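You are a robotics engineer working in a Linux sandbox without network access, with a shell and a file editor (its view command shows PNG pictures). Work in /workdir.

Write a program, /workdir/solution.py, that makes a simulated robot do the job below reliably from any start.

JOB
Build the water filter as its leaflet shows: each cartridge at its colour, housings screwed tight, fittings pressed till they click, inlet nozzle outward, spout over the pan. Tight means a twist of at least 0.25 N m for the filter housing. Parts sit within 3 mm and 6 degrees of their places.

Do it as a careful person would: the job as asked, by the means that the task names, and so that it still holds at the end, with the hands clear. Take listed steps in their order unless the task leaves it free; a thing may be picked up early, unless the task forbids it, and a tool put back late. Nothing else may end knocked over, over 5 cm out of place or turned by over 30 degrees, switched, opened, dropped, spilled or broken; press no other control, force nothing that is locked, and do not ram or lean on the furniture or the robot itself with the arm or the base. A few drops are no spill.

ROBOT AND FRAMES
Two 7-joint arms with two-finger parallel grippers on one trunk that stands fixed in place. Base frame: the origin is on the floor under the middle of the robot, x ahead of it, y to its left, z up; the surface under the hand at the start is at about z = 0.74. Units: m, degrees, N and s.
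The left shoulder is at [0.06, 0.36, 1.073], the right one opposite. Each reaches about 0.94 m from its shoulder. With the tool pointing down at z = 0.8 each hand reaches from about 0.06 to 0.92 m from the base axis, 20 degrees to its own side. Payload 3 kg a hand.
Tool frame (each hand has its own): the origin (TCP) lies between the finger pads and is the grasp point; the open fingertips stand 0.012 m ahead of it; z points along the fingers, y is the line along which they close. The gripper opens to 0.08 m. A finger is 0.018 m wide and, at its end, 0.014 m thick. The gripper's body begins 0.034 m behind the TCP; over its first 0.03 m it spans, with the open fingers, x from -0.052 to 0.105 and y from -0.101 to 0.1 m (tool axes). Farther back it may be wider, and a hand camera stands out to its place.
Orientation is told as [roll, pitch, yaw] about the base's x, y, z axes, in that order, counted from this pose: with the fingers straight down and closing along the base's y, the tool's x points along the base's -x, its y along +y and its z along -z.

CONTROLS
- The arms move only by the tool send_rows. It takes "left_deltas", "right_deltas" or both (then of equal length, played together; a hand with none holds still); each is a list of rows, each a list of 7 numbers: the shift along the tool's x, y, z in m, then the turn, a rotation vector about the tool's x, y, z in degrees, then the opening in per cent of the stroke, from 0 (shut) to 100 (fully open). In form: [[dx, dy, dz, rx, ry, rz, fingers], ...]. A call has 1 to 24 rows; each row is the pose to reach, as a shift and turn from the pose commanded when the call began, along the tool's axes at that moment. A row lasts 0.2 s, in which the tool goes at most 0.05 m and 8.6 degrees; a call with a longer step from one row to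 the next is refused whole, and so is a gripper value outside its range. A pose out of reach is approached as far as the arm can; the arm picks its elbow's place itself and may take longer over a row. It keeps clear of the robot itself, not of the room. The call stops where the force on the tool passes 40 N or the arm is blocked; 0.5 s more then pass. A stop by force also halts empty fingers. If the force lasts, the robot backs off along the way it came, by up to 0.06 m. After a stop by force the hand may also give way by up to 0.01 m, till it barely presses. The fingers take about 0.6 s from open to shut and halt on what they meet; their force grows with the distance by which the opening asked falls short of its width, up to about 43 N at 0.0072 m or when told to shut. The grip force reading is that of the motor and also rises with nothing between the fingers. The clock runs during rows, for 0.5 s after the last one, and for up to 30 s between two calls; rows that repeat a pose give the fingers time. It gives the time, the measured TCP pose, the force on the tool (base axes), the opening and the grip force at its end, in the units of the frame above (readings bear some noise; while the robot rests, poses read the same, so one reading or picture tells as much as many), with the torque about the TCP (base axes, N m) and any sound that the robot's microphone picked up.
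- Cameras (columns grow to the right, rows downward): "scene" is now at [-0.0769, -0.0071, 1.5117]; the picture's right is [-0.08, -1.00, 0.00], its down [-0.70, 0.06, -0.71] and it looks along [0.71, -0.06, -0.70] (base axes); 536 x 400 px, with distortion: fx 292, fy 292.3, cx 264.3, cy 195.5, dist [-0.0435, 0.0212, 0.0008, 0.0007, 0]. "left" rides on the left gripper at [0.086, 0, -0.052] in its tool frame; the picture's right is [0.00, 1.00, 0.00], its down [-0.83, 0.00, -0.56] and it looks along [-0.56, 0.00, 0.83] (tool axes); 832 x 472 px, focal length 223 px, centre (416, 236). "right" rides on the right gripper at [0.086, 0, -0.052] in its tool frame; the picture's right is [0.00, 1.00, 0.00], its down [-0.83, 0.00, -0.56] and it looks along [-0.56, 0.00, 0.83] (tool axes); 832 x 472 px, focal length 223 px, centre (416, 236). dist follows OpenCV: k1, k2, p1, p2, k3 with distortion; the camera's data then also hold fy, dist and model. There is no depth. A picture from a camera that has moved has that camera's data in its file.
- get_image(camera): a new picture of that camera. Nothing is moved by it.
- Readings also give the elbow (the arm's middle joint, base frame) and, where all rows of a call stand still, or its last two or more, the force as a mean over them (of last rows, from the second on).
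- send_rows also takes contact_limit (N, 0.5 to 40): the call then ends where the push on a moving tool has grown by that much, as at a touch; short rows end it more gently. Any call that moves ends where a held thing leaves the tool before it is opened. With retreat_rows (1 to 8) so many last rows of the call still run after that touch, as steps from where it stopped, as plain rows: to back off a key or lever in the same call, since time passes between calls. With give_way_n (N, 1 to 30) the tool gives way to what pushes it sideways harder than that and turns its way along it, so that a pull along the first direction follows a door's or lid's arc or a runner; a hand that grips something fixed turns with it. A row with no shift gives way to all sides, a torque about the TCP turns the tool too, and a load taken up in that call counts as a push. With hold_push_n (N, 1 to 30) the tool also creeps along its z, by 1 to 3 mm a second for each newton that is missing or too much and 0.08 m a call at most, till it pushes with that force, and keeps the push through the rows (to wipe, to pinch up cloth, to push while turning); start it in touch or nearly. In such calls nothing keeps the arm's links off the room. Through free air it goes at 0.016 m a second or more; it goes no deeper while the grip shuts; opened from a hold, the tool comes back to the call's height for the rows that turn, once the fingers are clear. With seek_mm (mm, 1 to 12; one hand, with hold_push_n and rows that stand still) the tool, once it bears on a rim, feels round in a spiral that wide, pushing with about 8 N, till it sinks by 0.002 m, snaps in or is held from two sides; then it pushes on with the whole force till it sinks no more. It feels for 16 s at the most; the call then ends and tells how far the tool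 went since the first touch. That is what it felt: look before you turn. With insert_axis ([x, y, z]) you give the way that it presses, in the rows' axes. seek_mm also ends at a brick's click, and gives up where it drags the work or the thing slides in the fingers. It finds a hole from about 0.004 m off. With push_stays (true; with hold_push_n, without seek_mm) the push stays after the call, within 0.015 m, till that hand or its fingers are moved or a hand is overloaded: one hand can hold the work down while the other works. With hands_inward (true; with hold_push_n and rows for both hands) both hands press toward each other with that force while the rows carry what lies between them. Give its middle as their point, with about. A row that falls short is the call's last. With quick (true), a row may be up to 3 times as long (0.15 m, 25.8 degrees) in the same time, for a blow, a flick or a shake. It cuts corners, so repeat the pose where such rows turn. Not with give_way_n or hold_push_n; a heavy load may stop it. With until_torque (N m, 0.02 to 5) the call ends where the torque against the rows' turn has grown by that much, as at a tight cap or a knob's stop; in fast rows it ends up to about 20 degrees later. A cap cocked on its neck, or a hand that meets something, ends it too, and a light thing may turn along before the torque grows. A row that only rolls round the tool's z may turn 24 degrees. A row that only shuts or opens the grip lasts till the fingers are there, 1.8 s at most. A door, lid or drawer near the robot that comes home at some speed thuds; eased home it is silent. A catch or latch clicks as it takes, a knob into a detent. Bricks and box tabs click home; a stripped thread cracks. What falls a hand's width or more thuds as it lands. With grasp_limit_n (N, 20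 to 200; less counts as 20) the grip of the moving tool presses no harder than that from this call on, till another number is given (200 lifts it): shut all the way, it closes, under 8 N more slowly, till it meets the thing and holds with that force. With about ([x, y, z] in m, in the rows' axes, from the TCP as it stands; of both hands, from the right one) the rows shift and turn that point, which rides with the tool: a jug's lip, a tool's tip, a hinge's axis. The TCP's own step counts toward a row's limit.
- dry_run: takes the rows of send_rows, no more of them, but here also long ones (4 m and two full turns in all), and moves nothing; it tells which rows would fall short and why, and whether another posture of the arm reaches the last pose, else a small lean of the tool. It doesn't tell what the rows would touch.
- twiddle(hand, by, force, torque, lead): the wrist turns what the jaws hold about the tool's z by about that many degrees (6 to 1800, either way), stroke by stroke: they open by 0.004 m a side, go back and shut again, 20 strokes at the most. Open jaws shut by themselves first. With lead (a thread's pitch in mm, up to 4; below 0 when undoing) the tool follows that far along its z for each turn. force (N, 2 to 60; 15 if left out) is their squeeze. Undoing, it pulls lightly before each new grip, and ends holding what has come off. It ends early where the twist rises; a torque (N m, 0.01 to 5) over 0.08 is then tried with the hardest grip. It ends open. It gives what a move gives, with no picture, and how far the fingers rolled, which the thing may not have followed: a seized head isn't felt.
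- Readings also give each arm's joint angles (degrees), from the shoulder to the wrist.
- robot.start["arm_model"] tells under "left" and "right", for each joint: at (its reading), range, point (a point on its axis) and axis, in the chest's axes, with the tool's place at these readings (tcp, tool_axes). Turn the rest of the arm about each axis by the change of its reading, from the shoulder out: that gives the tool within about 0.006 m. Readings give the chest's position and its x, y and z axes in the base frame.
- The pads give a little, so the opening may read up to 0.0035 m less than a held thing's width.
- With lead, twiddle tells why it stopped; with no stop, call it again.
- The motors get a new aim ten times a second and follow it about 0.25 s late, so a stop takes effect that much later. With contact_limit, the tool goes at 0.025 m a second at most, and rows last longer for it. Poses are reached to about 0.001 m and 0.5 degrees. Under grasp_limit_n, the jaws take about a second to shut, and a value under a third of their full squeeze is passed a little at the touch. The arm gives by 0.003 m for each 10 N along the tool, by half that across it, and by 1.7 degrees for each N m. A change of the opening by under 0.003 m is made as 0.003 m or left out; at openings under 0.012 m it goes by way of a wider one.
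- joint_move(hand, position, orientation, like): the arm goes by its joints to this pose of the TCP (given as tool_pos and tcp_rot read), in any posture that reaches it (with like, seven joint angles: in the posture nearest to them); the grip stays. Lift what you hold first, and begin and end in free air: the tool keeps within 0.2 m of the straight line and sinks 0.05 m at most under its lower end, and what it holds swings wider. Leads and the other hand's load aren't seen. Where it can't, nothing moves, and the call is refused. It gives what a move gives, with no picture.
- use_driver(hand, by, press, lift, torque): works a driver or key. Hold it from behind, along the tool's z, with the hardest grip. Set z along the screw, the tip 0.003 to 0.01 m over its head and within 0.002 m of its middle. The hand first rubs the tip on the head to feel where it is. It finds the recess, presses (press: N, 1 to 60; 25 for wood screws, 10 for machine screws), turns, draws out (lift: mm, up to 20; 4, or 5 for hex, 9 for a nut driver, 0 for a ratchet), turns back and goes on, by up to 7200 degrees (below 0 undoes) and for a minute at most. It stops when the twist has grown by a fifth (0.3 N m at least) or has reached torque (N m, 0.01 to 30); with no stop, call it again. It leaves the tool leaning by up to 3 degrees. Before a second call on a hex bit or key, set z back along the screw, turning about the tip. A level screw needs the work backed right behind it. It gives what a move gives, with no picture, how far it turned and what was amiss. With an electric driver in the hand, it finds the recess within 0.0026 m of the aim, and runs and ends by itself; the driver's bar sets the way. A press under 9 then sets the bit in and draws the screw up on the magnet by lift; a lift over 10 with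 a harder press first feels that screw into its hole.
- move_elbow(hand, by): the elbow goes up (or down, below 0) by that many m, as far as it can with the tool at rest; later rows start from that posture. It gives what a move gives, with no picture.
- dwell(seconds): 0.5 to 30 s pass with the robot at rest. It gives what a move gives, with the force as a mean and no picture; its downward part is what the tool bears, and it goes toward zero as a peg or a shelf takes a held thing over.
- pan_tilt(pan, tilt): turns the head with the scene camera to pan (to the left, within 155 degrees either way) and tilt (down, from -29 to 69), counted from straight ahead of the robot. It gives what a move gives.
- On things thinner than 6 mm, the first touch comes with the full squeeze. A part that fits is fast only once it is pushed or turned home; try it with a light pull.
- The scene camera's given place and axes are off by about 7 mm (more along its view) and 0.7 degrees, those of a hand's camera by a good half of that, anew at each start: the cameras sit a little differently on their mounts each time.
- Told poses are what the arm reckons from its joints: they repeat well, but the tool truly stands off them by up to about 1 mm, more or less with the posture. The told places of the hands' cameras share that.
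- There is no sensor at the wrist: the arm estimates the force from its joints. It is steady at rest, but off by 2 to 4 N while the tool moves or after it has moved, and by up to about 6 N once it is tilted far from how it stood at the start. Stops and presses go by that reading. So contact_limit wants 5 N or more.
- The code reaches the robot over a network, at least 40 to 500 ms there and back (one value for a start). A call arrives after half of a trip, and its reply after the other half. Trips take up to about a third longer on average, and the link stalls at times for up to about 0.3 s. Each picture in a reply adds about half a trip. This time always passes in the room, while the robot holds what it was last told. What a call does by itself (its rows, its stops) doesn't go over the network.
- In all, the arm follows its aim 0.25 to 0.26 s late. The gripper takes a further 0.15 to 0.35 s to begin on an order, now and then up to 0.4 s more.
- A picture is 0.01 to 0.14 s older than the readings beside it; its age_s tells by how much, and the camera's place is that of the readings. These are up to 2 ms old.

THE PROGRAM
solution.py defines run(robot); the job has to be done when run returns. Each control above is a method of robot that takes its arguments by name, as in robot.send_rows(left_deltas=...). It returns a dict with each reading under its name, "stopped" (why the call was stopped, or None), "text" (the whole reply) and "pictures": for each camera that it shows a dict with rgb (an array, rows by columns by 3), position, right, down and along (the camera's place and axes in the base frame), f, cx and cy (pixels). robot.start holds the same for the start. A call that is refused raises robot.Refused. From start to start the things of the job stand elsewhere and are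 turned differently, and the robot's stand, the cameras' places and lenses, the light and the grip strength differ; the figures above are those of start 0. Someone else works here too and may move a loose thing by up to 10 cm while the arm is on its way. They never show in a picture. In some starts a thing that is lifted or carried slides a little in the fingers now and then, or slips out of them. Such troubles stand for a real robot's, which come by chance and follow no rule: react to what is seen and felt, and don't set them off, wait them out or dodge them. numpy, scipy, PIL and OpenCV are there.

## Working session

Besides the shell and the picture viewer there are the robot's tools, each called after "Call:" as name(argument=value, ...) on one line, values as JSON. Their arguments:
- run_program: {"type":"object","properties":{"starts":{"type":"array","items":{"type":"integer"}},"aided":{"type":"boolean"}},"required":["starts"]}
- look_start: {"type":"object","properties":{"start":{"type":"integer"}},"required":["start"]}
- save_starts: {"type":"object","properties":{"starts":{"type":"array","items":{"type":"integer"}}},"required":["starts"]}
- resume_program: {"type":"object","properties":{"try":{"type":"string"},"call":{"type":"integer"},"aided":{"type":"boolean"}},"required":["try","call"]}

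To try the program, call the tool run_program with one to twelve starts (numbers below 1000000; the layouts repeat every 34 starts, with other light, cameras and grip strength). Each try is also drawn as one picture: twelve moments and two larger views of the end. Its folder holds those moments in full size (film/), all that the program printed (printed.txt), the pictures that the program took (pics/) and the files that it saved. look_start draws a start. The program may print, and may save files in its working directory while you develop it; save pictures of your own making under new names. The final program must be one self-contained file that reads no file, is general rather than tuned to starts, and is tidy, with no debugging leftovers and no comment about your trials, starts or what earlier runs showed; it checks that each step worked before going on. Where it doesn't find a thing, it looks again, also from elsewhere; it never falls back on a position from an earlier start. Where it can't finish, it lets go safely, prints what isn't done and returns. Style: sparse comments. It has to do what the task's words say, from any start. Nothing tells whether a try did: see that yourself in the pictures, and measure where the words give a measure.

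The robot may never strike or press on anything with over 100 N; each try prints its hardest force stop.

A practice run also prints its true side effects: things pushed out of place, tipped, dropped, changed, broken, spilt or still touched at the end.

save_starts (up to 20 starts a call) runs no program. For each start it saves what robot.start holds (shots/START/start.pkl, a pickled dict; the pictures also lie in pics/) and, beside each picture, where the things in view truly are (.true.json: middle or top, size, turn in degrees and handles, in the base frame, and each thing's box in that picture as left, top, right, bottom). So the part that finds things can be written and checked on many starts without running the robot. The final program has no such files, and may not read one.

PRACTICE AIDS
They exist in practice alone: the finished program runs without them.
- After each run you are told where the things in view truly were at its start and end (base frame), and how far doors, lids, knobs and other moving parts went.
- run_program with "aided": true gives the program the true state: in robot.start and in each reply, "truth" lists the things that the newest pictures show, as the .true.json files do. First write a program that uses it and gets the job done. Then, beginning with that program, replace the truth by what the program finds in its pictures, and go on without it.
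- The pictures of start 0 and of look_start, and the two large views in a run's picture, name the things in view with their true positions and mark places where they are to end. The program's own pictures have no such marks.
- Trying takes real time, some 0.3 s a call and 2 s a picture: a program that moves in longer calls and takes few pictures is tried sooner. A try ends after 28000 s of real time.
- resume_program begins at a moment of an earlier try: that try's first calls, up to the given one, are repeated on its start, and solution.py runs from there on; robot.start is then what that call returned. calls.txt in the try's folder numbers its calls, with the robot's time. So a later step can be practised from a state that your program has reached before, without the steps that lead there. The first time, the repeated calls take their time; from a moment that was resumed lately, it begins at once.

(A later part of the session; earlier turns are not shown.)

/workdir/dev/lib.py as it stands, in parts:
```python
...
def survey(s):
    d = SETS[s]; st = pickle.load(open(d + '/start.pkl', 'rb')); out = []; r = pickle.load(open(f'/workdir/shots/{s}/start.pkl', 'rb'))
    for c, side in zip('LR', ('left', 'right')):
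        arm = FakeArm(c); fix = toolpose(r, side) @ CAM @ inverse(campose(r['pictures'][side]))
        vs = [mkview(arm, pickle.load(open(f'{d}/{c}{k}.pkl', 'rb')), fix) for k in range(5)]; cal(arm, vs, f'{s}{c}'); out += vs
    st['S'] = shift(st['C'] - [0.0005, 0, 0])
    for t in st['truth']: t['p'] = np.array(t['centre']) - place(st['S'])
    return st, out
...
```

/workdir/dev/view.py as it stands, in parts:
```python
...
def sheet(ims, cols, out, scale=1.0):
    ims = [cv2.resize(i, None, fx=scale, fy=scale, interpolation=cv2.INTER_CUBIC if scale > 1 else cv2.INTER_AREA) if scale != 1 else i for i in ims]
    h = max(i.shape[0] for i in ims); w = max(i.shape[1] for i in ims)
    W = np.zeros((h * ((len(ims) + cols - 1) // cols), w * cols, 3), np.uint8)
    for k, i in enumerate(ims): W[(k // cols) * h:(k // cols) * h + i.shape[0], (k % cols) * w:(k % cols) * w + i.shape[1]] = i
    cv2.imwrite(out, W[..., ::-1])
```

```bash
cd /workdir; for f in dev/b.sh dev/lg.sh dev/lib.py dev/devlog.py dev/devstart.py dev/plan_t.py dev/inv.py dev/e4lib.py /tmp/t.py dev/e2.py; do echo "#### $f"; cat $f; done
```

```text
#### dev/b.sh
#!/bin/bash
# b.sh extra files...  -> solution.py
cd /workdir; cat src/[a-z]_*.py "$@" > solution.py; python -c "import ast;ast.parse(open('solution.py').read())"
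#### dev/lg.sh
#!/bin/bash
grep -v "^  [0-9.]* [lr] \(joint\|dwell\).* $" $1/log.txt | grep -v "send_  p=.* $" | sed 's/ q=\[[^]]*\]//; s/; the commanded pose[^"]*//; s/the force on the tool changed by as much as was asked/touch/' | cut -c1-${2:-420}
#### dev/lib.py
import glob, pickle, os, time, sys
for _f in sorted(glob.glob('/workdir/src/[a-z]_*.py')): exec(compile(open(_f).read(), _f, 'exec'))
from view import sheet, load
np.set_printoptions(precision=3, suppress=True, linewidth=200)
CAM = frame(np.array([[0, 1, 0], [-0.8265, 0, -0.563], [-0.563, 0, 0.8265]]).T, (0.086, 0, -0.052))
class FakeArm:
    def __init__(s, side): s.side = side; s.mount = CAM; s.anchor = SAME; s.gap = 0.08; s.balance = np.ones(3)
def campose(P):
    u, _, v = np.linalg.svd(np.c_[P['right'], P['down'], P['along']]); return frame(u @ v, P['position'])
def toolpose(r, side): return frame(Rotation.from_euler('xyz', r[side + '_tcp_rot'], degrees=True).as_matrix(), r[side + '_tool_pos']) @ DOWN
def mkview(arm, d, fix=SAME):
    arm.gap = d.get('gap', 0.08); arm.told = d['pose'] if 'pose' in d else fix @ campose(d['pic']) @ inverse(CAM)
    v = View(arm, d['pic']); v.target = d.get('target'); return v
def cal(arm, views, key):
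    f = f'/workdir/dev/cache/cal{key}.pkl'
    if not os.path.exists(f):
        e = calibrate(arm, views); pickle.dump((arm.mount, arm.anchor, arm.balance, e), open(f, 'wb'))
    arm.mount, arm.anchor, arm.balance, arm.e = pickle.load(open(f, 'rb'))
def session(s):
    d = f'/workdir/runs/007_start{s}'; st = pickle.load(open(d + '/start.pkl', 'rb')); out = {}
    for c in 'LR':
        arm = FakeArm(c)
        for f in sorted(glob.glob(f'{d}/{c}_*.pkl'), key=lambda f: f[-7:]): out.setdefault(f.split('_')[-2], []).append(mkview(arm, pickle.load(open(f, 'rb'))))
        cal(arm, [v for v in out['base'] if v.arm is arm], f's{s}{c}')
    for t in st['truth']: t['p'] = np.array(t['centre']) - place(st['S'])
    return st, out
SETS = {int(d.split('start')[1]): d for d in sorted(glob.glob('/workdir/runs/00[45]_start*')) if os.path.exists(d + '/R4.pkl')}
def survey(s):
    d = SETS[s]; st = pickle.load(open(d + '/start.pkl', 'rb')); out = []; r = pickle.load(open(f'/workdir/shots/{s}/start.pkl', 'rb'))
    for c, side in zip('LR', ('left', 'right')):
        arm = FakeArm(c); fix = toolpose(r, side) @ CAM @ inverse(campose(r['pictures'][side]))
        vs = [mkview(arm, pickle.load(open(f'{d}/{c}{k}.pkl', 'rb')), fix) for k in range(5)]; cal(arm, vs, f'{s}{c}'); out += vs
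    st['S'] = shift(st['C'] - [0.0005, 0, 0])
    for t in st['truth']: t['p'] = np.array(t['centre']) - place(st['S'])
    return st, out
def outline_px(v, solids, T, step=0.001):
    eye = apply(inverse(T), place(v.pose)); P = np.vstack([s.outline(eye, step)[0] for s in solids])
    ok = (cast(solids, eye, P - eye, 1e-4) > 0.999) & (distance(solids, P) > -1e-4); P = apply(T, P[ok]); return P[apply(inverse(v.pose), P)[:, 2] > 0.01]
def draw(v, solids, T, half=None, size=240, step=0.001, centre=None):
    P = outline_px(v, solids, T, step); c = place(T) if centre is None else np.array(centre); eye = place(v.pose)
    half = half or (norm(P - c).max() * 1.25 if len(P) else 0.03)
    a = unit(c - eye); r = unit(np.cross(a, Z + 0.05 * X)); d = np.cross(a, r); t = np.linspace(-half, half, size)
    im = cv2.remap(v.rgb, v.project(c + t[None, :, None] * r + t[:, None, None] * d).astype(np.float32), None, cv2.INTER_CUBIC)
    Q = eye + (P - eye) * (norm(c - eye) / ((P - eye) @ a))[:, None] - c
    uv = np.round((np.c_[Q @ r, Q @ d] / half + 1) / 2 * (size - 1)).astype(int); uv = uv[((uv >= 0) & (uv < size)).all(1)]
    im[uv[:, 1], uv[:, 0]] = (0, 255, 0); return im
def overlay(v, items, step=0.002):
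    im = v.rgb.copy()
    for solids, T in items:
        uv = np.round(v.project(outline_px(v, solids, T, step))).astype(int); uv = uv[((uv >= 0) & (uv < v.size)).all(1)]; im[uv[:, 1], uv[:, 0]] = (0, 255, 0)
    return im
def label(im, text):
    im = np.ascontiguousarray(im)
    for k, t in enumerate(text.split('\n')):
        cv2.putText(im, t, (2, 11 + 12 * k), 0, 0.38, (0, 0, 0), 3); cv2.putText(im, t, (2, 11 + 12 * k), 0, 0.38, (255, 255, 0), 1)
    return im
def show(S,f,w,size=300):
    kind=S.kind; rel=inverse(w.pose)@f.pose
    P,n,off,st=w.edges(kind.seen,rel,1.5); m=np.minimum(2*st,1)*np.exp(-(off/0.8)**2)
    c=w.view.project(place(f.pose)[None])[0]; uv=w.view.pixels(apply(rel,P)); h=abs(uv-c).max()*1.2
    M=np.array([[size/2/h,0,size/2-c[0]*size/2/h],[0,size/2/h,size/2-c[1]*size/2/h]])
    im=cv2.warpAffine((255*(w.view.rgb/255.)**0.7).astype(np.uint8),M,(size,size),flags=cv2.INTER_CUBIC)
    for (u,v),k in zip(uv@M[:,:2].T+M[:,2],m): cv2.circle(im,(int(u),int(v)),1,(int(255*(1-k)),int(255*k),0),-1)
    return im
ims=[]
KINDS={k.name:k for k in LARGE+SMALL}
def loadv(f):
    d=pickle.load(open(f,'rb')); a=FakeArm('x'); a.anchor,a.mount,a.balance,a.told,a.gap=d['anchor'],d['mount'],d['balance'],d['tool'],d['gap']
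    L=d['lens']; v=View(a,dict(rgb=d['rgb'],f=L[0,0],cx=L[0,2]+0.5,cy=L[1,2]+0.5)); v.parts=[(KINDS[n],(a.anchor@a.told@T if h else T)) for n,T,h in d['parts'] if T is not None]; v.name=os.path.basename(f)[:-4]; return v
def crop(v,c,half=0.04,size=400,lines=False):
    im=draw(v,[s for k,T in v.parts for s in moved(T,k.solids) if norm(place(T)-c)<half*1.5]+SOCKETS if lines else ROOM[3:],SAME,half,size,centre=c); return label((255*(im/255.)**0.8).astype(np.uint8),v.name)
#### dev/devlog.py


import pickle, time as _time
LOG = open('log.txt', 'w')
def log(*a):
    LOG.write(' '.join(str(x) for x in a) + '\n'); LOG.flush()
_call = Arm.call
def _logged(self, control, **k):
    try:
        _call(self, control, **k)
    except Trouble as e:
        log('  REFUSED', e); raise
    keep = [l for l in self.text.split('\n') if l.strip() and not (l.startswith(('left_', 'right_', 'chest', 'head', 'time_s')) or 'joints allow' in l or 'stops so far' in l)]
    t = [l.split()[1] for l in self.text.split('\n') if l.startswith('time_s')]
    o = {a: (np.round(b, 3).tolist() if not isinstance(b, (str, bool)) else b) for a, b in k.items() if not a.endswith('deltas') and a not in ('hand', 'position', 'orientation', 'like', 'seconds')}
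    e = ''
    if control == 'joint_move': e = f" dq={np.abs(np.degrees(self.q) - k['like']).max():.0f} fk={1e3 * norm(place(self.chain(self.q[None])[0][0]) - place(self.pose)):.1f}"
    log(f"  {t[0] if t else ''} {self.side[0]} {control[:5]} {o or ''} p={np.round(place(self.pose) * 1e3, 1).tolist()} F={self.force.round(1).tolist()} gap={self.gap * 1e3:.1f} q={np.degrees(self.q).round().astype(int).tolist()}{e} {'STOP ' if self.stopped else ''}{keep or ''}")
Arm.call = _logged
#### dev/devstart.py


import glob as _glob
def cached(robot, s=None):
    now = robot.start
    for f in _glob.glob('/workdir/shots/*/start.pkl') if s is None else ():
        r = pickle.load(open(f, 'rb'))
        if np.allclose(r['left_tool_pos'], robot.start['left_tool_pos'], atol=2e-4) and np.allclose(r['right_tool_pos'], robot.start['right_tool_pos'], atol=2e-4):
            s = int(f.split('/')[-2]); break
    robot.start = pickle.load(open(f'/workdir/shots/{s}/start.pkl', 'rb'))
    arms = [Arm(robot, x) for x in ('left', 'right')]
    if 'left_tool_pos' not in now: now = robot.dwell(seconds=0.5)
    for a in arms: a.read(now); a.opening = a.gap
    for a in arms: a.mount, a.anchor, a.balance, _ = pickle.load(open(f'/workdir/dev/cache/cal{s}{a.side[0].upper()}.pkl', 'rb'))
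    B = Bench()
    for p, (n, T) in zip(B.parts, pickle.load(open(f'/workdir/dev/cache/inv{s}.pkl', 'rb'))): p.pose = T
    return s, arms, B
def park(arm, obstacles):
    arm.reach(arm.anchor @ shift(0.3, 0.36 * arm.sign, 1.15) @ DOWN, obstacles)
#### dev/plan_t.py
import sys; sys.path.insert(0,'/workdir/dev')
from lib import *
class R: pass
def setup(s):
    r=R(); r.start=pickle.load(open(f'/workdir/shots/{s}/start.pkl','rb')); arms=[Arm(r,x) for x in ('left','right')]
    for a in arms: a.anchor=pickle.load(open(f'/workdir/dev/cache/cal{s}{a.side[0].upper()}.pkl','rb'))[1]
    B=Bench()
    for p,(n,T) in zip(B.parts,pickle.load(open(f'/workdir/dev/cache/inv{s}.pkl','rb'))): assert p.kind.name==n; p.pose=T
    return arms,B
def variants(kind,goal):
    T=goal@turn(Z,np.arange(0,360,360/(kind.turns or 12)))
    return np.vstack([T,T@turn(X,180)]) if kind.ends else T
GOAL={LINK:(-50,92,782.3),SIEVE:(-50,150,783),VALVE:(-50,-66,781.1),STOPPER:(-50,-24,782.3),ELBOW:(-50,150,780),HOUSING:(40,40,790)}
def show_plan(pl,p): return f'{pl.cost:.1f} {pl.arm.side[0]} w{pl.width*1e3:.0f}+{(pl.gap-pl.width)*1e3:.0f} lean {angle((p.pose@pl.tool)[:3,2],-Z):.0f},{angle((pl.target@pl.tool)[:3,2],-Z):.0f}' if pl else 'NONE'
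if __name__=='__main__':
  for s in map(int,sys.argv[1:]):
    arms,B=setup(s)
    for p in B.parts:
        if p.kind not in GOAL or p.pose is None or abs(p.pose[2,2])>0.9: continue
        t=time.time(); P=Planner(p,B.known(p)); out=f'{s} {p.kind.name[-7:]:8s} {(place(p.pose)*1e3).round().astype(int)} az {np.degrees(np.arctan2(p.pose[1,2],p.pose[0,2])):4.0f} n {np.isfinite(P.costs).sum()} {time.time()-t:.1f}s'
        for name,T in (('direct',variants(p.kind,p.kind.standing(*GOAL[p.kind]))),('stand',p.kind.standing(*((-40,-135,780.5) if p.kind is not HOUSING else (-200,100,740.5)))@turn(Z,np.arange(0,360,30)))):
            t=time.time(); pl=P.best(T,[(a,0) for a in arms]); out+=f' | {name} {show_plan(pl,p)} {time.time()-t:.1f}s'
        if not pl:
            t=time.time(); P=Planner(p,B.known(p),True)
            T=shift(-0.2,0,p.pose[2,3]-0.005)@turn(Z,np.arange(0,360,30))@frame(p.pose[:3,:3]); T=T[T[:,0,2]<-0.6]; T[:,2,3]=max(0.752,T[0,2,3])
            pl=P.best(T,[(a,0) for a in arms]); out+=f' | fetch {show_plan(pl,p)} n {np.isfinite(P.costs).sum()} {time.time()-t:.1f}s'
        if not pl:
            near=sorted([o for o in B.parts if o is not p and o.pose is not None],key=lambda o:norm(place(o.pose)-place(p.pose)))
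            sp=[o for o in B.parts if o.kind is SPOUT]
            for name,wo in (('spout',sp),('others',[o for o in near if o.kind is not SPOUT]),('all',near)):
                P=Planner(p,B.known(p,*wo),True); pl=P.best(T,[(a,0) for a in arms]); out+=f' | w/o {name} {show_plan(pl,p)} n {np.isfinite(P.costs).sum()}'
            print(out,place(arms[0].anchor),flush=True)
#### dev/inv.py
import sys; sys.path.insert(0,'/workdir/dev')
from lib import *
_best=Search.best
def best(self,starts,given=()):
    f=_best(self,starts,given); N[0]+=1
    if f: FOUND.append((self,f))
    return f
Search.best=best
ims=[]
for s in map(int,sys.argv[2:]):
    st,V=survey(s); T0=time.time(); FOUND=[]; N=[0]
    B=Bench(); B.take_stock(V)
    rej=[(round(float(f.quality),2),S.kind.name,(place(f.pose)*1e3).round().tolist()) for S,f in FOUND if not any(p.pose is not None and p.kind is S.kind and norm(place(p.pose)-place(f.pose))<0.015 for p in B.parts)]
    print(s,'best false',sorted(rej)[::-1][:2])
    for S,f in FOUND:
        if not any(p.pose is f.pose for p in B.parts): continue
        kind=S.kind
        tr=sorted([(norm(u['p']-place(f.pose))*1e3,u['tilt']) for u in st['truth'] if u['name']==kind.name]+[(-1,-1)]*(not any(u['name']==kind.name for u in st['truth'])))[0]
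        tilt=angle(f.pose[:3,2],Z); tl=min(tilt,180-tilt) if kind.ends else tilt
        if tr[0]>(11 if kind is ELBOW else 3) or tr[1]>=0 and abs(tl-tr[1])>6 or f.lead<0.08 or f.quality<0.55:
            print(f'{s} {kind.name:19s} fill {f.fill:.2f} edge {f.edges:.2f} seen {f.seen:.1f} lead {f.lead:.2f} tilt {tilt:.0f} true {tr[1]} err {tr[0]:.1f} {(place(f.pose)*1e3).round()}',flush=True)
        if kind in (VALVE,STOPPER,KNOB,ELBOW,LINK):
            w=max(S.windows,key=lambda w:w.agreement(kind,f.pose[None])[1][0])
            ims.append(label(draw(w.view,kind.solids,f.pose,size=150,step=kind.radius/12),f'{s} {f.fill:.2f} {f.edges:.2f} {f.lead:.2f}'))
    print(s,'missing',[p.kind.name for p in B.missing()],'searches',N[0],'total %.0f s'%(time.time()-T0))
    pickle.dump([(p.kind.name,p.pose) for p in B.parts],open(f'/workdir/dev/cache/inv{s}.pkl','wb'))
sheet(ims,12,f'/tmp/inv{sys.argv[1]}.png')
#### dev/e4lib.py


GOAL = {'link1': (LINK, (-50, 92, 782.3)), 'link2': (LINK, (-50, 26, 782.3)), 'sieve': (SIEVE, (-50, 150, 781)), 'valve': (VALVE, (-50, -66, 781.1)),
        'stopper': (STOPPER, (-50, -24, 782.3)), 'elbow': (ELBOW, (-50, 150, 780)), 'knob': (KNOB, (-50, -66, 803)), 'collar': (COLLAR, (45, -135, 780)),
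        'pan': (PAN, (-40, -135, 780)), 'grid': (GRID, (-40, -135, 782.5)), 'spout': (SPOUT, (45, -135, 788)),
        **{f'ring{k}': (RING, (*at, 780)) for k, at in enumerate(BOSSES)}, **{f'cart{k}': (CARTRIDGES[k], (*at, 791.7)) for k, at in enumerate(BOSSES)},
        **{f'housing{k}': (HOUSING, (*at, 784)) for k, at in enumerate(BOSSES)}}
def variants(kind, goal):
    T = goal @ turn(Z, np.arange(0, 360, 360 / (kind.turns or 12)))
    return np.vstack([T, T @ turn(X, 180)]) if kind.ends else T
def mm(T): return (place(T) * 1e3).round(1).tolist()
class Lab:
    def __init__(self, robot, s=None, last=None):
        self.robot = robot; self.s, self.arms, self.B = cached(robot, s); self.n = 0; self.parked = set()
        if last:
            d = pickle.load(open(last, 'rb'))
            for p, (_, T, h) in zip(self.B.parts, d['parts']): p.pose, p.held = T, h
    def obs(self, arm, *wo): return self.B.known(*wo) + [x for a in self.arms if a is not arm for x in a.solids()]
    def use(self, arm):
        for a in self.arms:
            if a is not arm and a not in self.parked: park(a, self.obs(a)); self.parked.add(a)
        self.parked.discard(arm)
    def look(self, arm, name):
        v = arm.look(); self.n += 1
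        pickle.dump(dict(rgb=v.rgb, lens=v.lens, tool=v.tool, gap=v.gap, anchor=arm.anchor, mount=arm.mount, balance=arm.balance, parts=[(p.kind.name, p.pose, p.held) for p in self.B.parts]), open(f'v{self.n:03d}_{name}.pkl', 'wb'))
        return v
    def observe(self, arm, centre, size, name, n=2, wo=()):
        views = []
        for _ in range(n):
            tools, costs = viewpoints(arm, centre, size, self.obs(arm, *wo), [place(v.pose) for v in views])
            q, strain = arm.postures(tools[:60], self.obs(arm)); k = np.argmin(costs[:60] + 0.5 * strain)
            arm.travel(tools[k], q[k], self.obs(arm)); views.append(self.look(arm, name))
        return views
    def pick(self, part, targets, lean=1.0, rough=False, squeeze=None, arms=None):
        t = _time.time()
        plan = Planner(part, self.B.known(part), rough).best(targets, [(a, 0) for a in arms or self.arms], lean)
        if not plan: raise Trouble('no plan')
        arm = plan.arm; grasp = part.pose @ plan.tool
        log('PLAN', part.kind.name, f'{plan.cost:.1f}', arm.side, f'w {plan.width * 1e3:.0f} gap {plan.gap * 1e3:.0f} lean {angle(grasp[:3, 2], -Z):.0f},{angle((plan.target @ plan.tool)[:3, 2], -Z):.0f}', 'tcp', mm(plan.tool), f'{_time.time() - t:.1f}s')
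        self.use(arm); arm.grip(plan.gap)
        arm.travel(lifted(grasp, 0.04), plan.postures[0], self.obs(arm))
        v = self.look(arm, 'hover')
        f = Search(part.kind, [v], self.B.known(part), place(part.pose), 0.01).refine(part.pose, (0.002, 0.002, 0.0005, 0.02, 0.02, 0.08))
        log('HOVER', mm(part.pose), mm(f.pose), f'q {f.quality:.2f} fill {f.fill:.2f}', np.round(mismatch(part.kind, part.pose, f.pose), 4))
        part.pose = f.pose; grasp = part.pose @ plan.tool
        arm.slide(lifted(grasp, 0.03)); arm.slide(lifted(grasp, 0.004), contact_limit=8); arm.slide(grasp, 0.002, contact_limit=6)
        arm.grip(0 if squeeze is None else plan.width - squeeze)
        log('GRIP gap %.1f width %.1f' % (arm.gap * 1e3, plan.width * 1e3))
        part.pose, part.held, arm.load = inverse(arm.pose) @ part.pose, True, part
        arm.slide(lifted(arm.pose, 0.012), 0.004); arm.slide(lifted(grasp, 0.04))
        return plan
    def in_hand(self, arm, name='hand', base=False):
        part = arm.load; v = self.look(arm, name)
        f = Search(part.kind, [v], self.B.known(), place(arm.pose @ part.pose), 0.01, False).refine(arm.pose @ part.pose, (0.001, 0.0005, 0.001, 0.02, 0.06, 0.03), arm.pose)
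        new = inverse(arm.pose) @ f.pose
        log('INHAND', mm(part.pose), mm(new), np.degrees(rotvec(new @ inverse(part.pose))).round(1), f'q {f.quality:.2f} fill {f.fill:.2f}')
        part.pose = new
        if base:
            w = Window(v, self.B.known()[len(FIXED):] + SLAB + MOUNTS + moved(f.pose, part.kind.solids)); cam = inverse(v.pose)
            x, e = align([(w, SOCKETS + LABELS)], lambda x: (cam @ shift(x[:3]) @ spin(x[3:]))[None], (0.001, 0.001, 0.0005, 0.003, 0.003, 0.003), (3, 2, 1.5, 1.5))
            log('BASE', (x * 1e3).round(1), e.mean().round(2)); arm.anchor = inverse(shift(x[:3]) @ spin(x[3:])) @ arm.anchor
    def over(self, plan, height, off=(0, 0)):
        arm = plan.arm; part = arm.load
        arm.travel(lifted(plan.target @ inverse(part.pose), max(0.04, height + 0.01)), plan.postures[1], self.obs(arm))
        arm.slide(lifted(plan.target @ inverse(part.pose), height + 0.004)); self.in_hand(arm, 'over', True)
        arm.settle(shift(off[0], off[1], height) @ plan.target @ inverse(part.pose))
    def where(self, arm, plan, note=''):
        T = arm.pose @ arm.load.pose; log('AT', note, ((place(T) - place(plan.target)) * 1e3).round(1), arm.force)
    def release(self, plan, spare=0.007, up=0.05):
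        arm = plan.arm; part = arm.load
        part.pose, part.held, arm.load = arm.pose @ part.pose, False, None
        arm.grip(min(0.08, plan.width + spare)); arm.slide(lifted(arm.pose, up))
    def check(self, arm, part, goal, n=2):
        views = self.observe(arm, place(goal), part.kind.radius, 'check', n, [part])
        S = Search(part.kind, views, self.B.known(part), place(goal), 0.015, False); f = S.refine(part.pose)
        log('CHECK', part.kind.name, 'off', ((place(f.pose) - place(goal)) * 1e3).round(1), 'turn %.1f' % mismatch(part.kind, goal, f.pose)[1], f'q {f.quality:.2f} fill {f.fill:.2f}')
        part.pose = f.pose
    def part(self, kind, k=0): return [p for p in self.B.parts if p.kind is kind][k]
    def goal(self, name): kind, at = GOAL[name]; return kind.standing(*at)
    def push(self, arm, force, rows=8, **o):
        axis = arm.pose[:3, :3].T @ -Z
        if axis[2] < 0.999: o['insert_axis'] = axis.round(4).tolist()
        arm.send(np.repeat(arm.pose[None], rows, 0), hold_push_n=force, **o)
    def attempt(self, f):
        try: f()
        except Trouble as e:
            log('TROUBLE', e)
            for a in self.arms:
                if a.load: a.load.pose, a.load.held, a.load = None, False, None
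    def fit(self, name, k, height, steps, off=(0, 0), after=None, **o):
        L = self; kind = GOAL[name][0]; part = L.part(kind, k); goal = L.goal(name); log('=====', name)
        plan = L.pick(part, variants(kind, goal), **o); arm = plan.arm
        L.in_hand(arm); L.over(plan, height, off); L.where(arm, plan, 'start')
        arm.slide(lifted(arm.pose, -height - 0.006), 0.0015, contact_limit=5); L.where(arm, plan, 'touch')
        for force, extra in steps:
            L.push(arm, force, **extra); L.where(arm, plan, f'push {force} {extra}')
        L.release(plan)
        if after: after(arm, part, plan)
        L.check(arm, part, plan.target)
    def press(self, arm, point, gap=0.0, yaw=0, forces=(8, 14, 20, 25, 30)):
        top = shift(np.array(point) + Z * 0.012) @ turn(Z, yaw) @ DOWN
        arm.grip(gap); arm.reach(lifted(top, 0.02), self.obs(arm)); arm.slide(lifted(top, 0.008)); arm.settle(lifted(top, 0.007))
        arm.slide(lifted(top, -0.004), 0.0015, contact_limit=5); log('touch %.1f' % ((arm.pose[2, 3] - top[2, 3]) * 1e3))
        for f in forces:
            self.push(arm, f, 8); log('push', f, '%.1f' % ((arm.pose[2, 3] - top[2, 3]) * 1e3))
            if 'heard' in arm.text: break
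        arm.slide(lifted(top, 0.03))
#### /tmp/t.py
import sys; sys.path.insert(0,'/workdir/dev')
from plan_t import *
def lying(p):
    R=frame(p.kind.levelled(p.pose)[:3,:3]); h=-apply(R,p.kind.cloud.points)[:,2].min()
    T=shift(-0.2,np.clip(p.pose[1,3],-0.3,0.3),0.7405+h)@turn(Z,np.arange(0,360,30))@R
    return T
for s in map(int,sys.argv[1:]):
    arms,B=setup(s); A=[(a,0) for a in arms]; sp=[o for o in B.parts if o.kind is SPOUT][0]; home=sp.pose
    for p in B.parts:
        if p.kind not in (LINK,VALVE,STOPPER,ELBOW,SIEVE) or p.pose[0,3]<0.1: continue
        t=time.time(); T=lying(p); pl=Planner(p,B.known(p),50,True).best(T,0,A)
        if pl and pl.cost<8: continue
        out=f'{s} {p.kind.name[-7:]:8s} {(place(p.pose)*1e3).round().astype(int)} az {np.degrees(np.arctan2(p.pose[1,2],p.pose[0,2])):4.0f} {show_plan(pl,p)} {time.time()-t:.1f}s'
        if abs(p.pose[1,3]+0.185)<0.2:
            for a in (-105,75):
                sp.pose=home@turn(Z,a); out+=f' | {a}: '+show_plan(Planner(p,B.known(p),50,True).best(T,0,A),p)
            sp.pose=home
            out+=' | none '+show_plan(Planner(p,B.known(p,sp),50,True).best(T,0,A),p)
        print(out,flush=True)
#### dev/e2.py

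CAM = frame(np.array([[0, 1, 0], [-0.8265, 0, -0.563], [-0.563, 0, 0.8265]]).T, (0.086, 0, -0.052))
def eyes(target, dist, az, tilt):
    d = turn(Z, az)[:3, :3] @ np.array([np.sin(np.radians(tilt)), 0, -np.cos(np.radians(tilt))])
    out = []
    for k in (1, 1.15, 1.35):
      for up in (0, 15, 30):
        for roll in range(0, 360, 30):
            out.append(shift(target - d * dist * k) @ swing(Z, d) @ turn(Z, roll) @ turn(X, -up) @ inverse(CAM))
    return np.array(out), np.repeat([0, 0.6, 1.2], len(out) // 3)

def run(robot):
    arms = {s: Arm(robot, s) for s in ('left', 'right')}
    truth = robot.start['truth']
    col = [t for t in truth if t['name'] == 'spout collar'][0]['centre']
    S = shift(col[0] - 0.135, col[1] + 0.33, 0)
    world = moved(S, ROOM + BOARD + SLAB + BASE + [block((60, 165), (-215, -175), (749, 910))])
    for t in truth:
        world.append(Solid(shift(t['centre']), [max(t['size'][:2]) / 2] * 2 + [max(t['centre'][2] - 0.745, 0.01)] if 'housing' not in t['name'] or t['centre'][2] < 0.8 else [0.03, 0.03, 0.061], '', True))
    pickle.dump({'truth': truth, 'S': S}, open('start.pkl', 'wb'))
    def park(A):
        T = shift(0.3, 0.36 * A.sign, 1.15) @ DOWN
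        A.travel(T, A.postures(T[None], world)[0][0], world)
    n = [0]
    def shoot(A, name, target, dist, az, tilt):
        other = arms['right' if A.side == 'left' else 'left']; obs = world + other.solids()
        T, c = eyes(np.array(target), dist, az, tilt)
        ok = (hand_clearance(T, 0.08, obs) > 0.012) & (T[:, 2, 2] < -0.1)
        if not ok.any(): return log('no view', name, az, tilt)
        T, c = T[ok], c[ok]; q, cost = A.postures(T, obs); cost = cost + c + np.nan_to_num(0.3 * abs(q - A.q).max(1))
        k = cost.argmin()
        if not np.isfinite(cost[k]): return log('no ik', name, az, tilt)
        t0 = _time.time()
        try: A.travel(T[k], q[k], obs)
        except Trouble as e: return log('trouble', e)
        A.rest(); r = robot.get_image(camera=A.side); n[0] += 1
        pickle.dump({'pic': r['pictures'][A.side], 'truth': r.get('truth'), 'pose': A.pose, 'gap': A.gap, 'target': target}, open(f'{A.side[0].upper()}_{name}_{n[0]:03d}.pkl', 'wb'))
        log('shot', name, az, tilt, round(cost[k], 2), round(_time.time() - t0, 1))
        for t in r.get('truth') or []:
            if not any(t['name'] == u['name'] and norm(np.array(t['centre']) - u['centre']) < 0.01 for u in truth): truth.append(t); log('new', t)
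    for A in arms.values(): park(A)
    for A in arms.values():
        for az, tilt in ((0, 0), (0, 40), (70, 45), (-70, 45), (0, 60), (180, 25)):
            shoot(A, 'base', apply(S, [0, 0.02 * A.sign, 0.78]), 0.2, az, tilt)
        if A.side == 'right':
            shoot(A, 'row', apply(S, [0.18, -0.05, 0.75]), 0.16, 0, 0); shoot(A, 'row', apply(S, [0.15, -0.3, 0.75]), 0.2, 0, 0)
            for az, tilt in ((105, 75), (90, 55), (-75, 70), (10, 70), (0, 0)): shoot(A, 'spout', apply(S, [0.11, -0.197, 0.85]), 0.16, az, tilt)
        seen = set()
        for t in list(truth):
            mine = (t['centre'][1] - S[1, 3] > 0.1) == (A.side == 'left')
            key = t['name'] + (str(t['centre'][2] > 0.8) if 'housing' in t['name'] else '')
            if mine and key not in seen and 'link' not in key:
                seen.add(key)
                for az, tilt in ((0, 0), (0, 55), (75, 50), (-75, 50)):
                    shoot(A, t['name'].split()[0 if 'cart' in key else -1], t['centre'], 0.115 + max(t['size']) * 0.3, az, tilt)
        park(A)
    pickle.dump({'truth': truth, 'S': S}, open('start.pkl', 'wb'))
```

```bash
cd /workdir; cat dev/e3.py dev/e1.py dev/view.py; cat dev/e10.py dev/e11.py; ls shots/0 shots/0/pics; tail -30 runs/018_start1/log.txt | cut -c1-300; head -20 runs/018_start1/calls.txt | cut -c1-200
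```

```text
def run(robot):
    s, arms, B = cached(robot)
    K = B.known()
    park(arms[1], K)
    a = arms[0]
    def probe(name, R, at, top, gap):
        a.grip(gap)
        T = shift(*at, 0.9) @ R
        P = apply(T, np.vstack([Cloud(PALM + fingers(gap), 0.004).points]))
        drop = P[:, 2].min() - top
        T = shift(0, 0, -drop) @ T
        try:
            a.reach(shift(0, 0, 0.03) @ T, K + arms[1].solids())
        except Trouble as e:
            log('PROBE', name, 'fail', e); return
        a.slide(shift(0, 0, 0.006) @ T); a.rest(); f0 = a.force
        a.slide(shift(0, 0, -0.028) @ T, step=0.0015, contact_limit=5)
        a.rest()
        P = apply(a.pose, Cloud(PALM + fingers(a.gap), 0.004).points)
        log('PROBE', name, 'model lowest - top %.1f' % ((P[:, 2].min() - top) * 1e3), 'tcp above %.1f' % ((a.pose[2, 3] - top) * 1e3), 'dF', (a.force - f0).round(1), a.stopped, apply(inverse(a.pose), P[P[:, 2].argmin()]).round(3))
        a.slide(shift(0, 0, 0.03) @ T)
    at = (-0.22, 0.12)
    for psi, thetas in ((90, (38, 46, 65, 75)), (120, (50, 62, 75)), (145, (60, 75)), (-120, (62, 75)), (-90, (46, 70)), (60, (55, 70)), (-55, (50, 70))):
        for th in thetas:
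            # lean toward the robot by th; the tool direction psi points down
            n = np.array([np.sin(np.radians(th)) * np.cos(np.radians(psi)), np.sin(np.radians(th)) * np.sin(np.radians(psi)), np.cos(np.radians(th))])
            R = turn(Z, -40) @ turn(Y, -th) @ turn(Z, psi) @ DOWN
            assert np.allclose(R[:3, :3] @ n, -Z, atol=1e-6), R[:3, :3] @ n
            probe(f'psi {psi} th {th}', R, at, 0.74, 0.01)

def transfer(A, name, p, yaw, pitch, op, dest, yaw2, dz):
    A.opening = op
    travel(A, np.array(p) + [0, 0, 0.06], yaw, pitch); A.rest(); A.pic(name + '_pre')
    A.move(tool(p, yaw, pitch), step=0.01, contact_limit=8); A.log(name + ' down')
    A.grip(0); A.log(name + ' grip')
    travel(A, [*dest, 0.85], yaw2, pitch); A.rest(); A.log(name + ' held'); A.pic(name + '_held')
    A.move(tool([*dest, p[2] + dz + 0.01], yaw2, pitch)); A.move(tool([*dest, p[2] + dz], yaw2, pitch), step=0.005, contact_limit=6); A.log(name + ' set')
    A.grip(op); A.move(tool([*dest, 0.85], yaw2, pitch)); A.opening = 0.08
    for k, (y, t) in enumerate([(0, 10), (60, 50), (-60, 50), (0, 60)]):
        look(A, [*dest, 0.75], 0.135, y, t, f'{name}_{k}')

def run(robot):
    L, R = Arm(robot, 'left'), Arm(robot, 'right')
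    travel(R, [0.35, -0.45, 1.05], 0, 0)
    transfer(L, 'link', [0.797, 0.0245, 0.764], -184, 20, 0.066, (0.42, 0.25), -60, -0.009)
    travel(L, [0.35, 0.45, 1.05], 0, 0)
    transfer(R, 'stopper', [0.803, -0.047, 0.764], 139, 25, 0.03, (0.42, 0.05), 40, -0.009)
    transfer(R, 'elbow', [0.703, -0.290, 0.764], -25, 0, 0.045, (0.42, -0.08), 0, -0.009)
    transfer(R, 'knob', [0.825, -0.387, 0.758], 180, 25, 0.045, (0.42, -0.34), 60, 0)
    for k, (tg, d, y, t) in enumerate([((0.74, -0.187, 0.86), 0.2, 80, 60), ((0.74, -0.187, 0.86), 0.2, 45, 60), ((0.76, -0.187, 0.8), 0.22, 30, 50), ((0.763, -0.335, 0.76), 0.15, 20, 55), ((0.678, -0.37, 0.76), 0.14, 0, 60), ((0.6, -0.25, 0.76), 0.14, 0, 40)]):
        look(R, tg, d, y, t, f'misc{k}', z=1.0)
import pickle, numpy as np, cv2
def load(p):
    d = pickle.load(open(p, 'rb')); return d['pic'] if 'pic' in d else d
def sheet(ims, cols, out, scale=1.0):
    ims = [cv2.resize(i, None, fx=scale, fy=scale, interpolation=cv2.INTER_CUBIC if scale > 1 else cv2.INTER_AREA) if scale != 1 else i for i in ims]
    h = max(i.shape[0] for i in ims); w = max(i.shape[1] for i in ims)
    W = np.zeros((h * ((len(ims) + cols - 1) // cols), w * cols, 3), np.uint8)
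    for k, i in enumerate(ims): W[(k // cols) * h:(k // cols) * h + i.shape[0], (k % cols) * w:(k % cols) * w + i.shape[1]] = i
    cv2.imwrite(out, W[..., ::-1])


def run(robot):
    L = Lab(robot)
    arm = L.arms[0]; L.use(arm)
    trials = {0: [('out', 3, 0.050), ('out', 3, 0.046), ('out', 3, 0.052), ('out', 3, 0.040), ('wall', 12.3, 0)],
              1: [('out', 6, 0.050), ('out', 6, 0.046), ('out', 3, 'limit'), ('out', 3, 0), ('wall', 12.3, 0)]}[L.s]
    for n, (how, up, ask) in enumerate(trials):
        part = L.part(RING, n % 2); log('=====', how, up, ask)
        tools = lambda: shift(*place(part.pose)[:2], 0.760 + up / 1e3) @ turn(Z, np.arange(-70, 80, 5)) @ DOWN @ shift(0, 0.0245 * (how == 'wall'), 0)
        room = way_in(tools(), np.full(30, 0.066 if how == 'out' else 0.014), L.B.known(part)[:len(ROOM) + 1] + L.B.known(part)[len(FIXED):] + SLAB + BOARD[1:] * (how == 'out'))
        k = np.argmax(room - 1e-6 * abs(np.arange(30) - 14)); log('room', room[k], k * 5 - 70); tool = lambda: tools()[k]
        if room[k] < 0.0005: continue
        arm.grip(0.066 if how == 'out' else 0.014)
        arm.reach(lifted(tool(), 0.04), L.obs(arm)); v = L.look(arm, 'hover')
        f = Search(RING, [v], L.B.known(part), place(part.pose), 0.01).refine(part.pose, (0.002, 0.002, 0.0005, 0.02, 0.02, 0.08)); part.pose = f.pose
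        log('HOVER', mm(f.pose), round(f.quality, 2))
        if f.quality < 0.4: continue
        grasp = tool(); arm.glide(lifted(grasp, 0.008), contact_limit=8); arm.slide(grasp, 0.002, contact_limit=6); log('at', mm(arm.pose))
        force = lambda: [l for l in arm.text.split('\n') if l.startswith('left_grip')]
        arm.grip(0, grasp_limit_n=20) if ask == 'limit' else arm.grip(ask)
        log('GRIP', arm.gap, force())
        for h in (0.002, 0.004, 0.008, 0.02):
            arm.slide(lifted(grasp, h), 0.001 if h < 0.01 else 0.004); log('UP', h, arm.gap, force(), arm.stopped and arm.stopped[:70])
        L.look(arm, 'hand'); arm.slide(lifted(grasp, 0.003), 0.003, contact_limit=6)
        arm.grip(0.066 if how == 'out' else 0.014, grasp_limit_n=200); arm.slide(lifted(grasp, 0.03))


def run(robot):
    L = Lab(robot); arm = L.arms[1]; L.use(arm)
    goal = shift(-0.04, -0.135, 0.86) @ turn(Z, 20) @ DOWN
    arm.reach(goal, L.obs(arm)); told = inverse(arm.anchor) @ goal
    arm.call('joint_move', hand=arm.side, position=place(told).tolist(), like=np.degrees(arm.q).tolist(), orientation=Rotation.from_matrix((told @ DOWN)[:3, :3]).as_euler('xyz', degrees=True).tolist())
    aim = goal
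    def go(d, n=1, hold=0, **o):
        nonlocal aim
        new = shift(np.array(d) / 1e3) @ aim; steps = inverse(aim) @ between(aim, new, np.r_[np.arange(1, n + 1) / n, [1] * hold])
        arm.call('send_rows', right_deltas=np.c_[place(steps), np.degrees(rotvec(steps)), np.full(len(steps), 100)].tolist(), **o); aim = new
        return ((place(arm.pose) - place(aim)) * 1e3).round(1).tolist() + np.degrees(rotvec(arm.pose @ inverse(aim))).round(1).tolist()[:3]
    for name, d, n, hold, o in [('y+.5', (0, .5, 0), 1, 0, {}), ('y-.5', (0, -.5, 0), 1, 0, {}), ('x+.5', (.5, 0, 0), 1, 0, {}), ('z-2', (0, 0, -2), 1, 0, {}), ('z-4 slow', (0, 0, -4), 4, 0, {}), ('z+4 slow', (0, 0, 4), 4, 0, {}),
                                ('z-1 lim', (0, 0, -1), 2, 0, dict(contact_limit=8)), ('z+2 hold', (0, 0, 2), 1, 5, {}), ('y.5 hold', (0, .5, 0), 1, 5, {})]:
        log(name, *[go(d, n, hold, **o) for _ in range(5)])
    for _ in range(3): arm.rest(1); log('rest', ((place(arm.pose) - place(aim)) * 1e3).round(1))
shots/0:
pics
start.pkl

shots/0/pics:
000_left.json
000_left.png
000_left.true.json
000_right.json
000_right.png
000_right.true.json
000_scene.json
000_scene.png
000_scene.true.json
  30.9 r send_  p=[-37.7, -135.0, 834.5] F=[0.7, -0.3, -1.0] gap=80.0 q=[17, 26, 5, 122, -4, 32, 6] 
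  32.4 r send_  p=[-37.8, -135.3, 837.8] F=[0.9, 0.2, -1.9] gap=80.0 q=[17, 26, 5, 122, -4, 33, 6] 
  33.8 r send_  p=[-37.4, -135.3, 841.6] F=[0.3, 0.1, -1.0] gap=80.0 q=[17, 25, 5, 122, -4, 33, 6] 
  35.3 r send_  p=[-37.3, -135.1, 845.6] F=[0.4, 0.2, -1.5] gap=80.0 q=[17, 25, 5, 122, -4, 34, 5] 
  36.8 r send_  p=[-37.5, -135.3, 849.7] F=[0.1, -0.7, -2.5] gap=80.0 q=[17, 24, 5, 122, -4, 34, 5] 
z+4 slow [-0.2, 0.0, 0.5, -0.1, -0.0, -0.1] [-0.3, -0.3, -0.2, -0.1, -0.0, -0.2] [0.1, -0.3, -0.4, -0.1, -0.0, -0.2] [0.2, -0.1, -0.4, -0.1, -0.0, -0.1] [0.0, -0.3, -0.3, -0.1, -0.0, -0.1]
  37.8 r send_ {'contact_limit': 8} p=[-37.5, -135.3, 848.8] F=[0.3, -1.0, -1.7] gap=80.0 q=[17, 24, 5, 122, -4, 34, 5] 
  38.9 r send_ {'contact_limit': 8} p=[-37.3, -135.3, 848.0] F=[0.0, -1.4, -1.2] gap=80.0 q=[17, 24, 5, 122, -4, 34, 5] 
  39.9 r send_ {'contact_limit': 8} p=[-37.4, -135.3, 846.9] F=[0.5, -1.5, -0.4] gap=80.0 q=[17, 24, 5, 122, -4, 34, 5] 
  41.0 r send_ {'contact_limit': 8} p=[-37.5, -135.4, 845.8] F=[0.8, -0.9, -0.7] gap=80.0 q=[17, 25, 5, 122, -4, 34, 5] 
  42.0 r send_ {'contact_limit': 8} p=[-37.4, -135.3, 844.8] F=[0.5, -0.9, -0.7] gap=80.0 q=[17, 25, 5, 122, -4, 34, 5] 
z-1 lim [0.0, -0.3, -0.2, -0.1, -0.0, -0.1] [0.2, -0.3, -0.0, -0.1, -0.0, -0.2] [0.1, -0.3, -0.1, -0.1, -0.0, -0.2] [0.0, -0.4, -0.2, -0.1, -0.0, -0.2] [0.1, -0.3, -0.2, -0.1, -0.0, -0.2]
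  43.9 r send_  p=[-37.3, -135.3, 847.0] F=[-0.2, -0.9, -2.2] gap=80.0 q=[17, 24, 5, 122, -4, 34, 5] 
  45.7 r send_  p=[-37.3, -135.4, 849.0] F=[-0.6, -1.4, -2.4] gap=80.0 q=[17, 24, 5, 122, -4, 34, 5] 
  47.6 r send_  p=[-37.6, -135.2, 850.9] F=[-0.5, -1.2, -2.4] gap=80.0 q=[17, 24, 5, 122, -4, 34, 5] 
  49.4 r send_  p=[-37.4, -135.4, 852.7] F=[-0.3, -0.4, -2.5] gap=80.0 q=[17, 24, 5, 122, -4, 34, 5] 
  51.3 r send_  p=[-37.5, -135.4, 854.8] F=[-0.6, -1.1, -1.8] gap=80.0 q=[17, 24, 5, 122, -4, 35, 5] 
z+2 hold [0.2, -0.3, -0.0, -0.1, -0.0, -0.2] [0.2, -0.4, -0.0, -0.1, -0.0, -0.2] [-0.1, -0.2, -0.1, -0.1, -0.0, -0.2] [0.1, -0.4, -0.3, -0.1, -0.0, -0.1] [0.0, -0.4, -0.2, -0.1, -0.0, -0.1]
  53.1 r send_  p=[-37.4, -134.1, 854.6] F=[-0.2, -1.3, -1.9] gap=80.0 q=[17, 24, 5, 122, -4, 35, 5] 
  55.0 r send_  p=[-37.3, -134.1, 854.6] F=[-0.3, -1.4, -1.9] gap=80.0 q=[17, 24, 5, 122, -4, 35, 5] 
  56.8 r send_  p=[-37.4, -133.3, 854.8] F=[-0.5, -1.4, -1.8] gap=80.0 q=[17, 24, 5, 122, -4, 35, 6] 
  58.7 r send_  p=[-37.4, -133.3, 854.8] F=[-0.5, -1.4, -1.8] gap=80.0 q=[17, 24, 5, 122, -4, 35, 6] 
  60.5 r send_  p=[-37.3, -132.1, 854.8] F=[-0.1, -1.5, -1.9] gap=80.0 q=[17, 24, 5, 122, -4, 35, 6] 
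y.5 hold [0.1, 0.4, -0.4, -0.1, -0.0, -0.1] [0.2, -0.1, -0.4, -0.1, -0.0, -0.2] [0.1, 0.2, -0.2, -0.1, -0.0, -0.2] [0.1, -0.3, -0.2, -0.1, -0.0, -0.2] [0.2, 0.4, -0.2, -0.1, -0.0, -0.2]
  62.2 r dwell  p=[-37.3, -132.1, 854.8] F=[-0.1, -1.6, -1.9] gap=80.0 q=[17, 24, 5, 122, -4, 35, 6] 
rest [ 0.2  0.4 -0.2]
  63.9 r dwell  p=[-37.3, -132.1, 854.8] F=[0.0, -1.6, -1.9] gap=80.0 q=[17, 24, 5, 122, -4, 35, 6] 
rest [ 0.2  0.4 -0.2]
  65.5 r dwell  p=[-37.3, -132.1, 854.8] F=[-0.1, -1.6, -1.9] gap=80.0 q=[17, 24, 5, 122, -4, 35, 6] 
rest [ 0.2  0.4 -0.2]
1 2.2 s joint_move
2 4.3 s joint_move
3 5.2 s joint_move
4 6.0 s send_rows
5 6.8 s send_rows
6 7.7 s send_rows
7 8.6 s send_rows
8 9.4 s send_rows
9 10.3 s send_rows
10 11.1 s send_rows
11 12.0 s send_rows
12 12.8 s send_rows
13 13.7 s send_rows
14 14.5 s send_rows
15 15.4 s send_rows
16 16.2 s send_rows
17 17.1 s send_rows
18 17.9 s send_rows
19 18.8 s send_rows
20 19.6 s send_rows
```

View /workdir/start0/pics/000_scene.png

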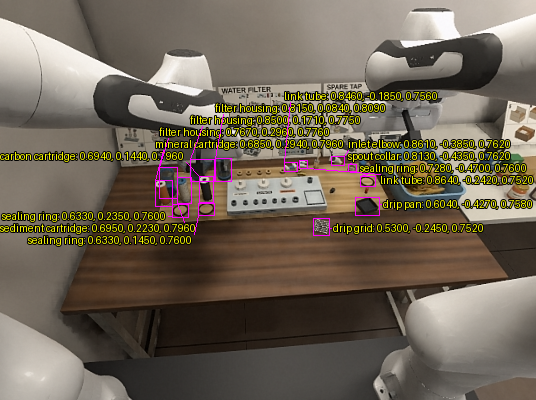

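```bash
cd /workdir; cat dev/data.py; sed -n 30,73p dev/arm0.py; export OMP_NUM_THREADS=1 OPENBLAS_NUM_THREADS=1; cat > /tmp/v.py <<'E'
import sys; sys.path.insert(0,'/workdir/dev')
from lib import *
ims=[]
for s in (1,2,14,5):
    st,V=survey(s)
    ims+= [V[9].rgb, V[4].rgb]
sheet(ims,2,'/tmp/v.png',0.9)
E
python /tmp/v.py
```

```text
from meas import *
import os
SETS={int(d.split('start')[1]):d for d in sorted(glob.glob('/workdir/runs/00[45]_start*')) if os.path.exists(d+'/R4.pkl')}
def survey(s):
    d=SETS[s]; st=pickle.load(open(d+'/start.pkl','rb')); out={}
    for c in 'LR':
        pics=[load(f'{d}/{c}{k}.pkl') for k in range(5)]; fn=f'/workdir/dev/cache/he{s}{c}.pkl'
        if not os.path.exists(fn): pickle.dump(ba.ba(pics),open(fn,'wb'))
        x=pickle.load(open(fn,'rb')); out[c]=[V(P,x) for P in pics]
    return st,out
    def move(self, *goals, step=0.04, **options):
        poses, a = [], self.aim
        for b in goals:
            d, w = b[:3, 3] - a[:3, 3], rotvec(inverse(a) @ b)
            n = int(np.ceil(max(np.linalg.norm(d) / step, np.degrees(np.linalg.norm(w)) / 7, 1)))
            poses += [shift(d * k / n) @ a @ frame(Rotation.from_rotvec(w * k / n).as_matrix()) for k in range(1, n + 1)]
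            a = b
        return self.send(poses, **options)

    def grip(self, opening, **o):
        self.opening = opening
        return self.send([self.aim], **o)

    def rest(self, s=0.5):
        return self.read(self.robot.dwell(seconds=s))

    def log(self, tag):
        r = self.reply; s = self.side
        keep = [l for l in r['text'].split('\n') if not (l.startswith(('left_', 'right_', 'chest', 'head', 'time_s')) or 'joints allow' in l)]
        LOG.write(f"{tag}: t={r['time_s']} p={r[s+'_tool_pos']} rot={r[s+'_tcp_rot']} F={r[s+'_contact_force']} M={r[s+'_ft_torque']} gap={self.gap} gf={r[s+'_grip_force']} q={self.q.round().astype(int).tolist()} {keep}\n"); LOG.flush()

    def pic(self, name):
        r = self.robot.get_image(camera=self.side)
        pickle.dump({'pic': r['pictures'][self.side], 'truth': r.get('truth'), 'pose': self.pose, 'gap': self.gap}, open(name + '.pkl', 'wb'))
        return r

import pickle
LOG = open('log.txt', 'w')

def tool(p, yaw=0, pitch=0, heading=None):
    """yaw about z; pitch>0 raises the camera side"""
    return shift(p) @ turn(Z, yaw) @ turn(Y, pitch) @ DOWN

def travel(A, p, yaw, pitch, z=1.0):
    y0 = getattr(A, 'yaw', 0); p0 = getattr(A, 'pitch', 0); a = A.aim[:3, 3].copy(); b = np.array(p, float)
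    top = lambda q: np.array([q[0], q[1], max(z, q[2])])
    G = [shift(top(a) - a) @ A.aim] + [tool(top(a) + (top(b) - top(a)) * t, y0 + (yaw - y0) * t, p0 + (pitch - p0) * t) for t in (0.25, 0.5, 0.75, 1)] + [tool(b, yaw, pitch)]
    A.yaw, A.pitch = yaw, pitch
    return A.move(*G)

def look(A, target, dist, yaw, tilt, name, z=0.85):
    T = tool((0, 0, 0), yaw, 34.26 - tilt)
    p = np.array(target) - T[:3, :3] @ (np.array([-0.563, 0, 0.8265]) * dist + [0.086, 0, -0.052])
    travel(A, p, yaw, 34.26 - tilt, z); A.rest(); A.pic(name)
```

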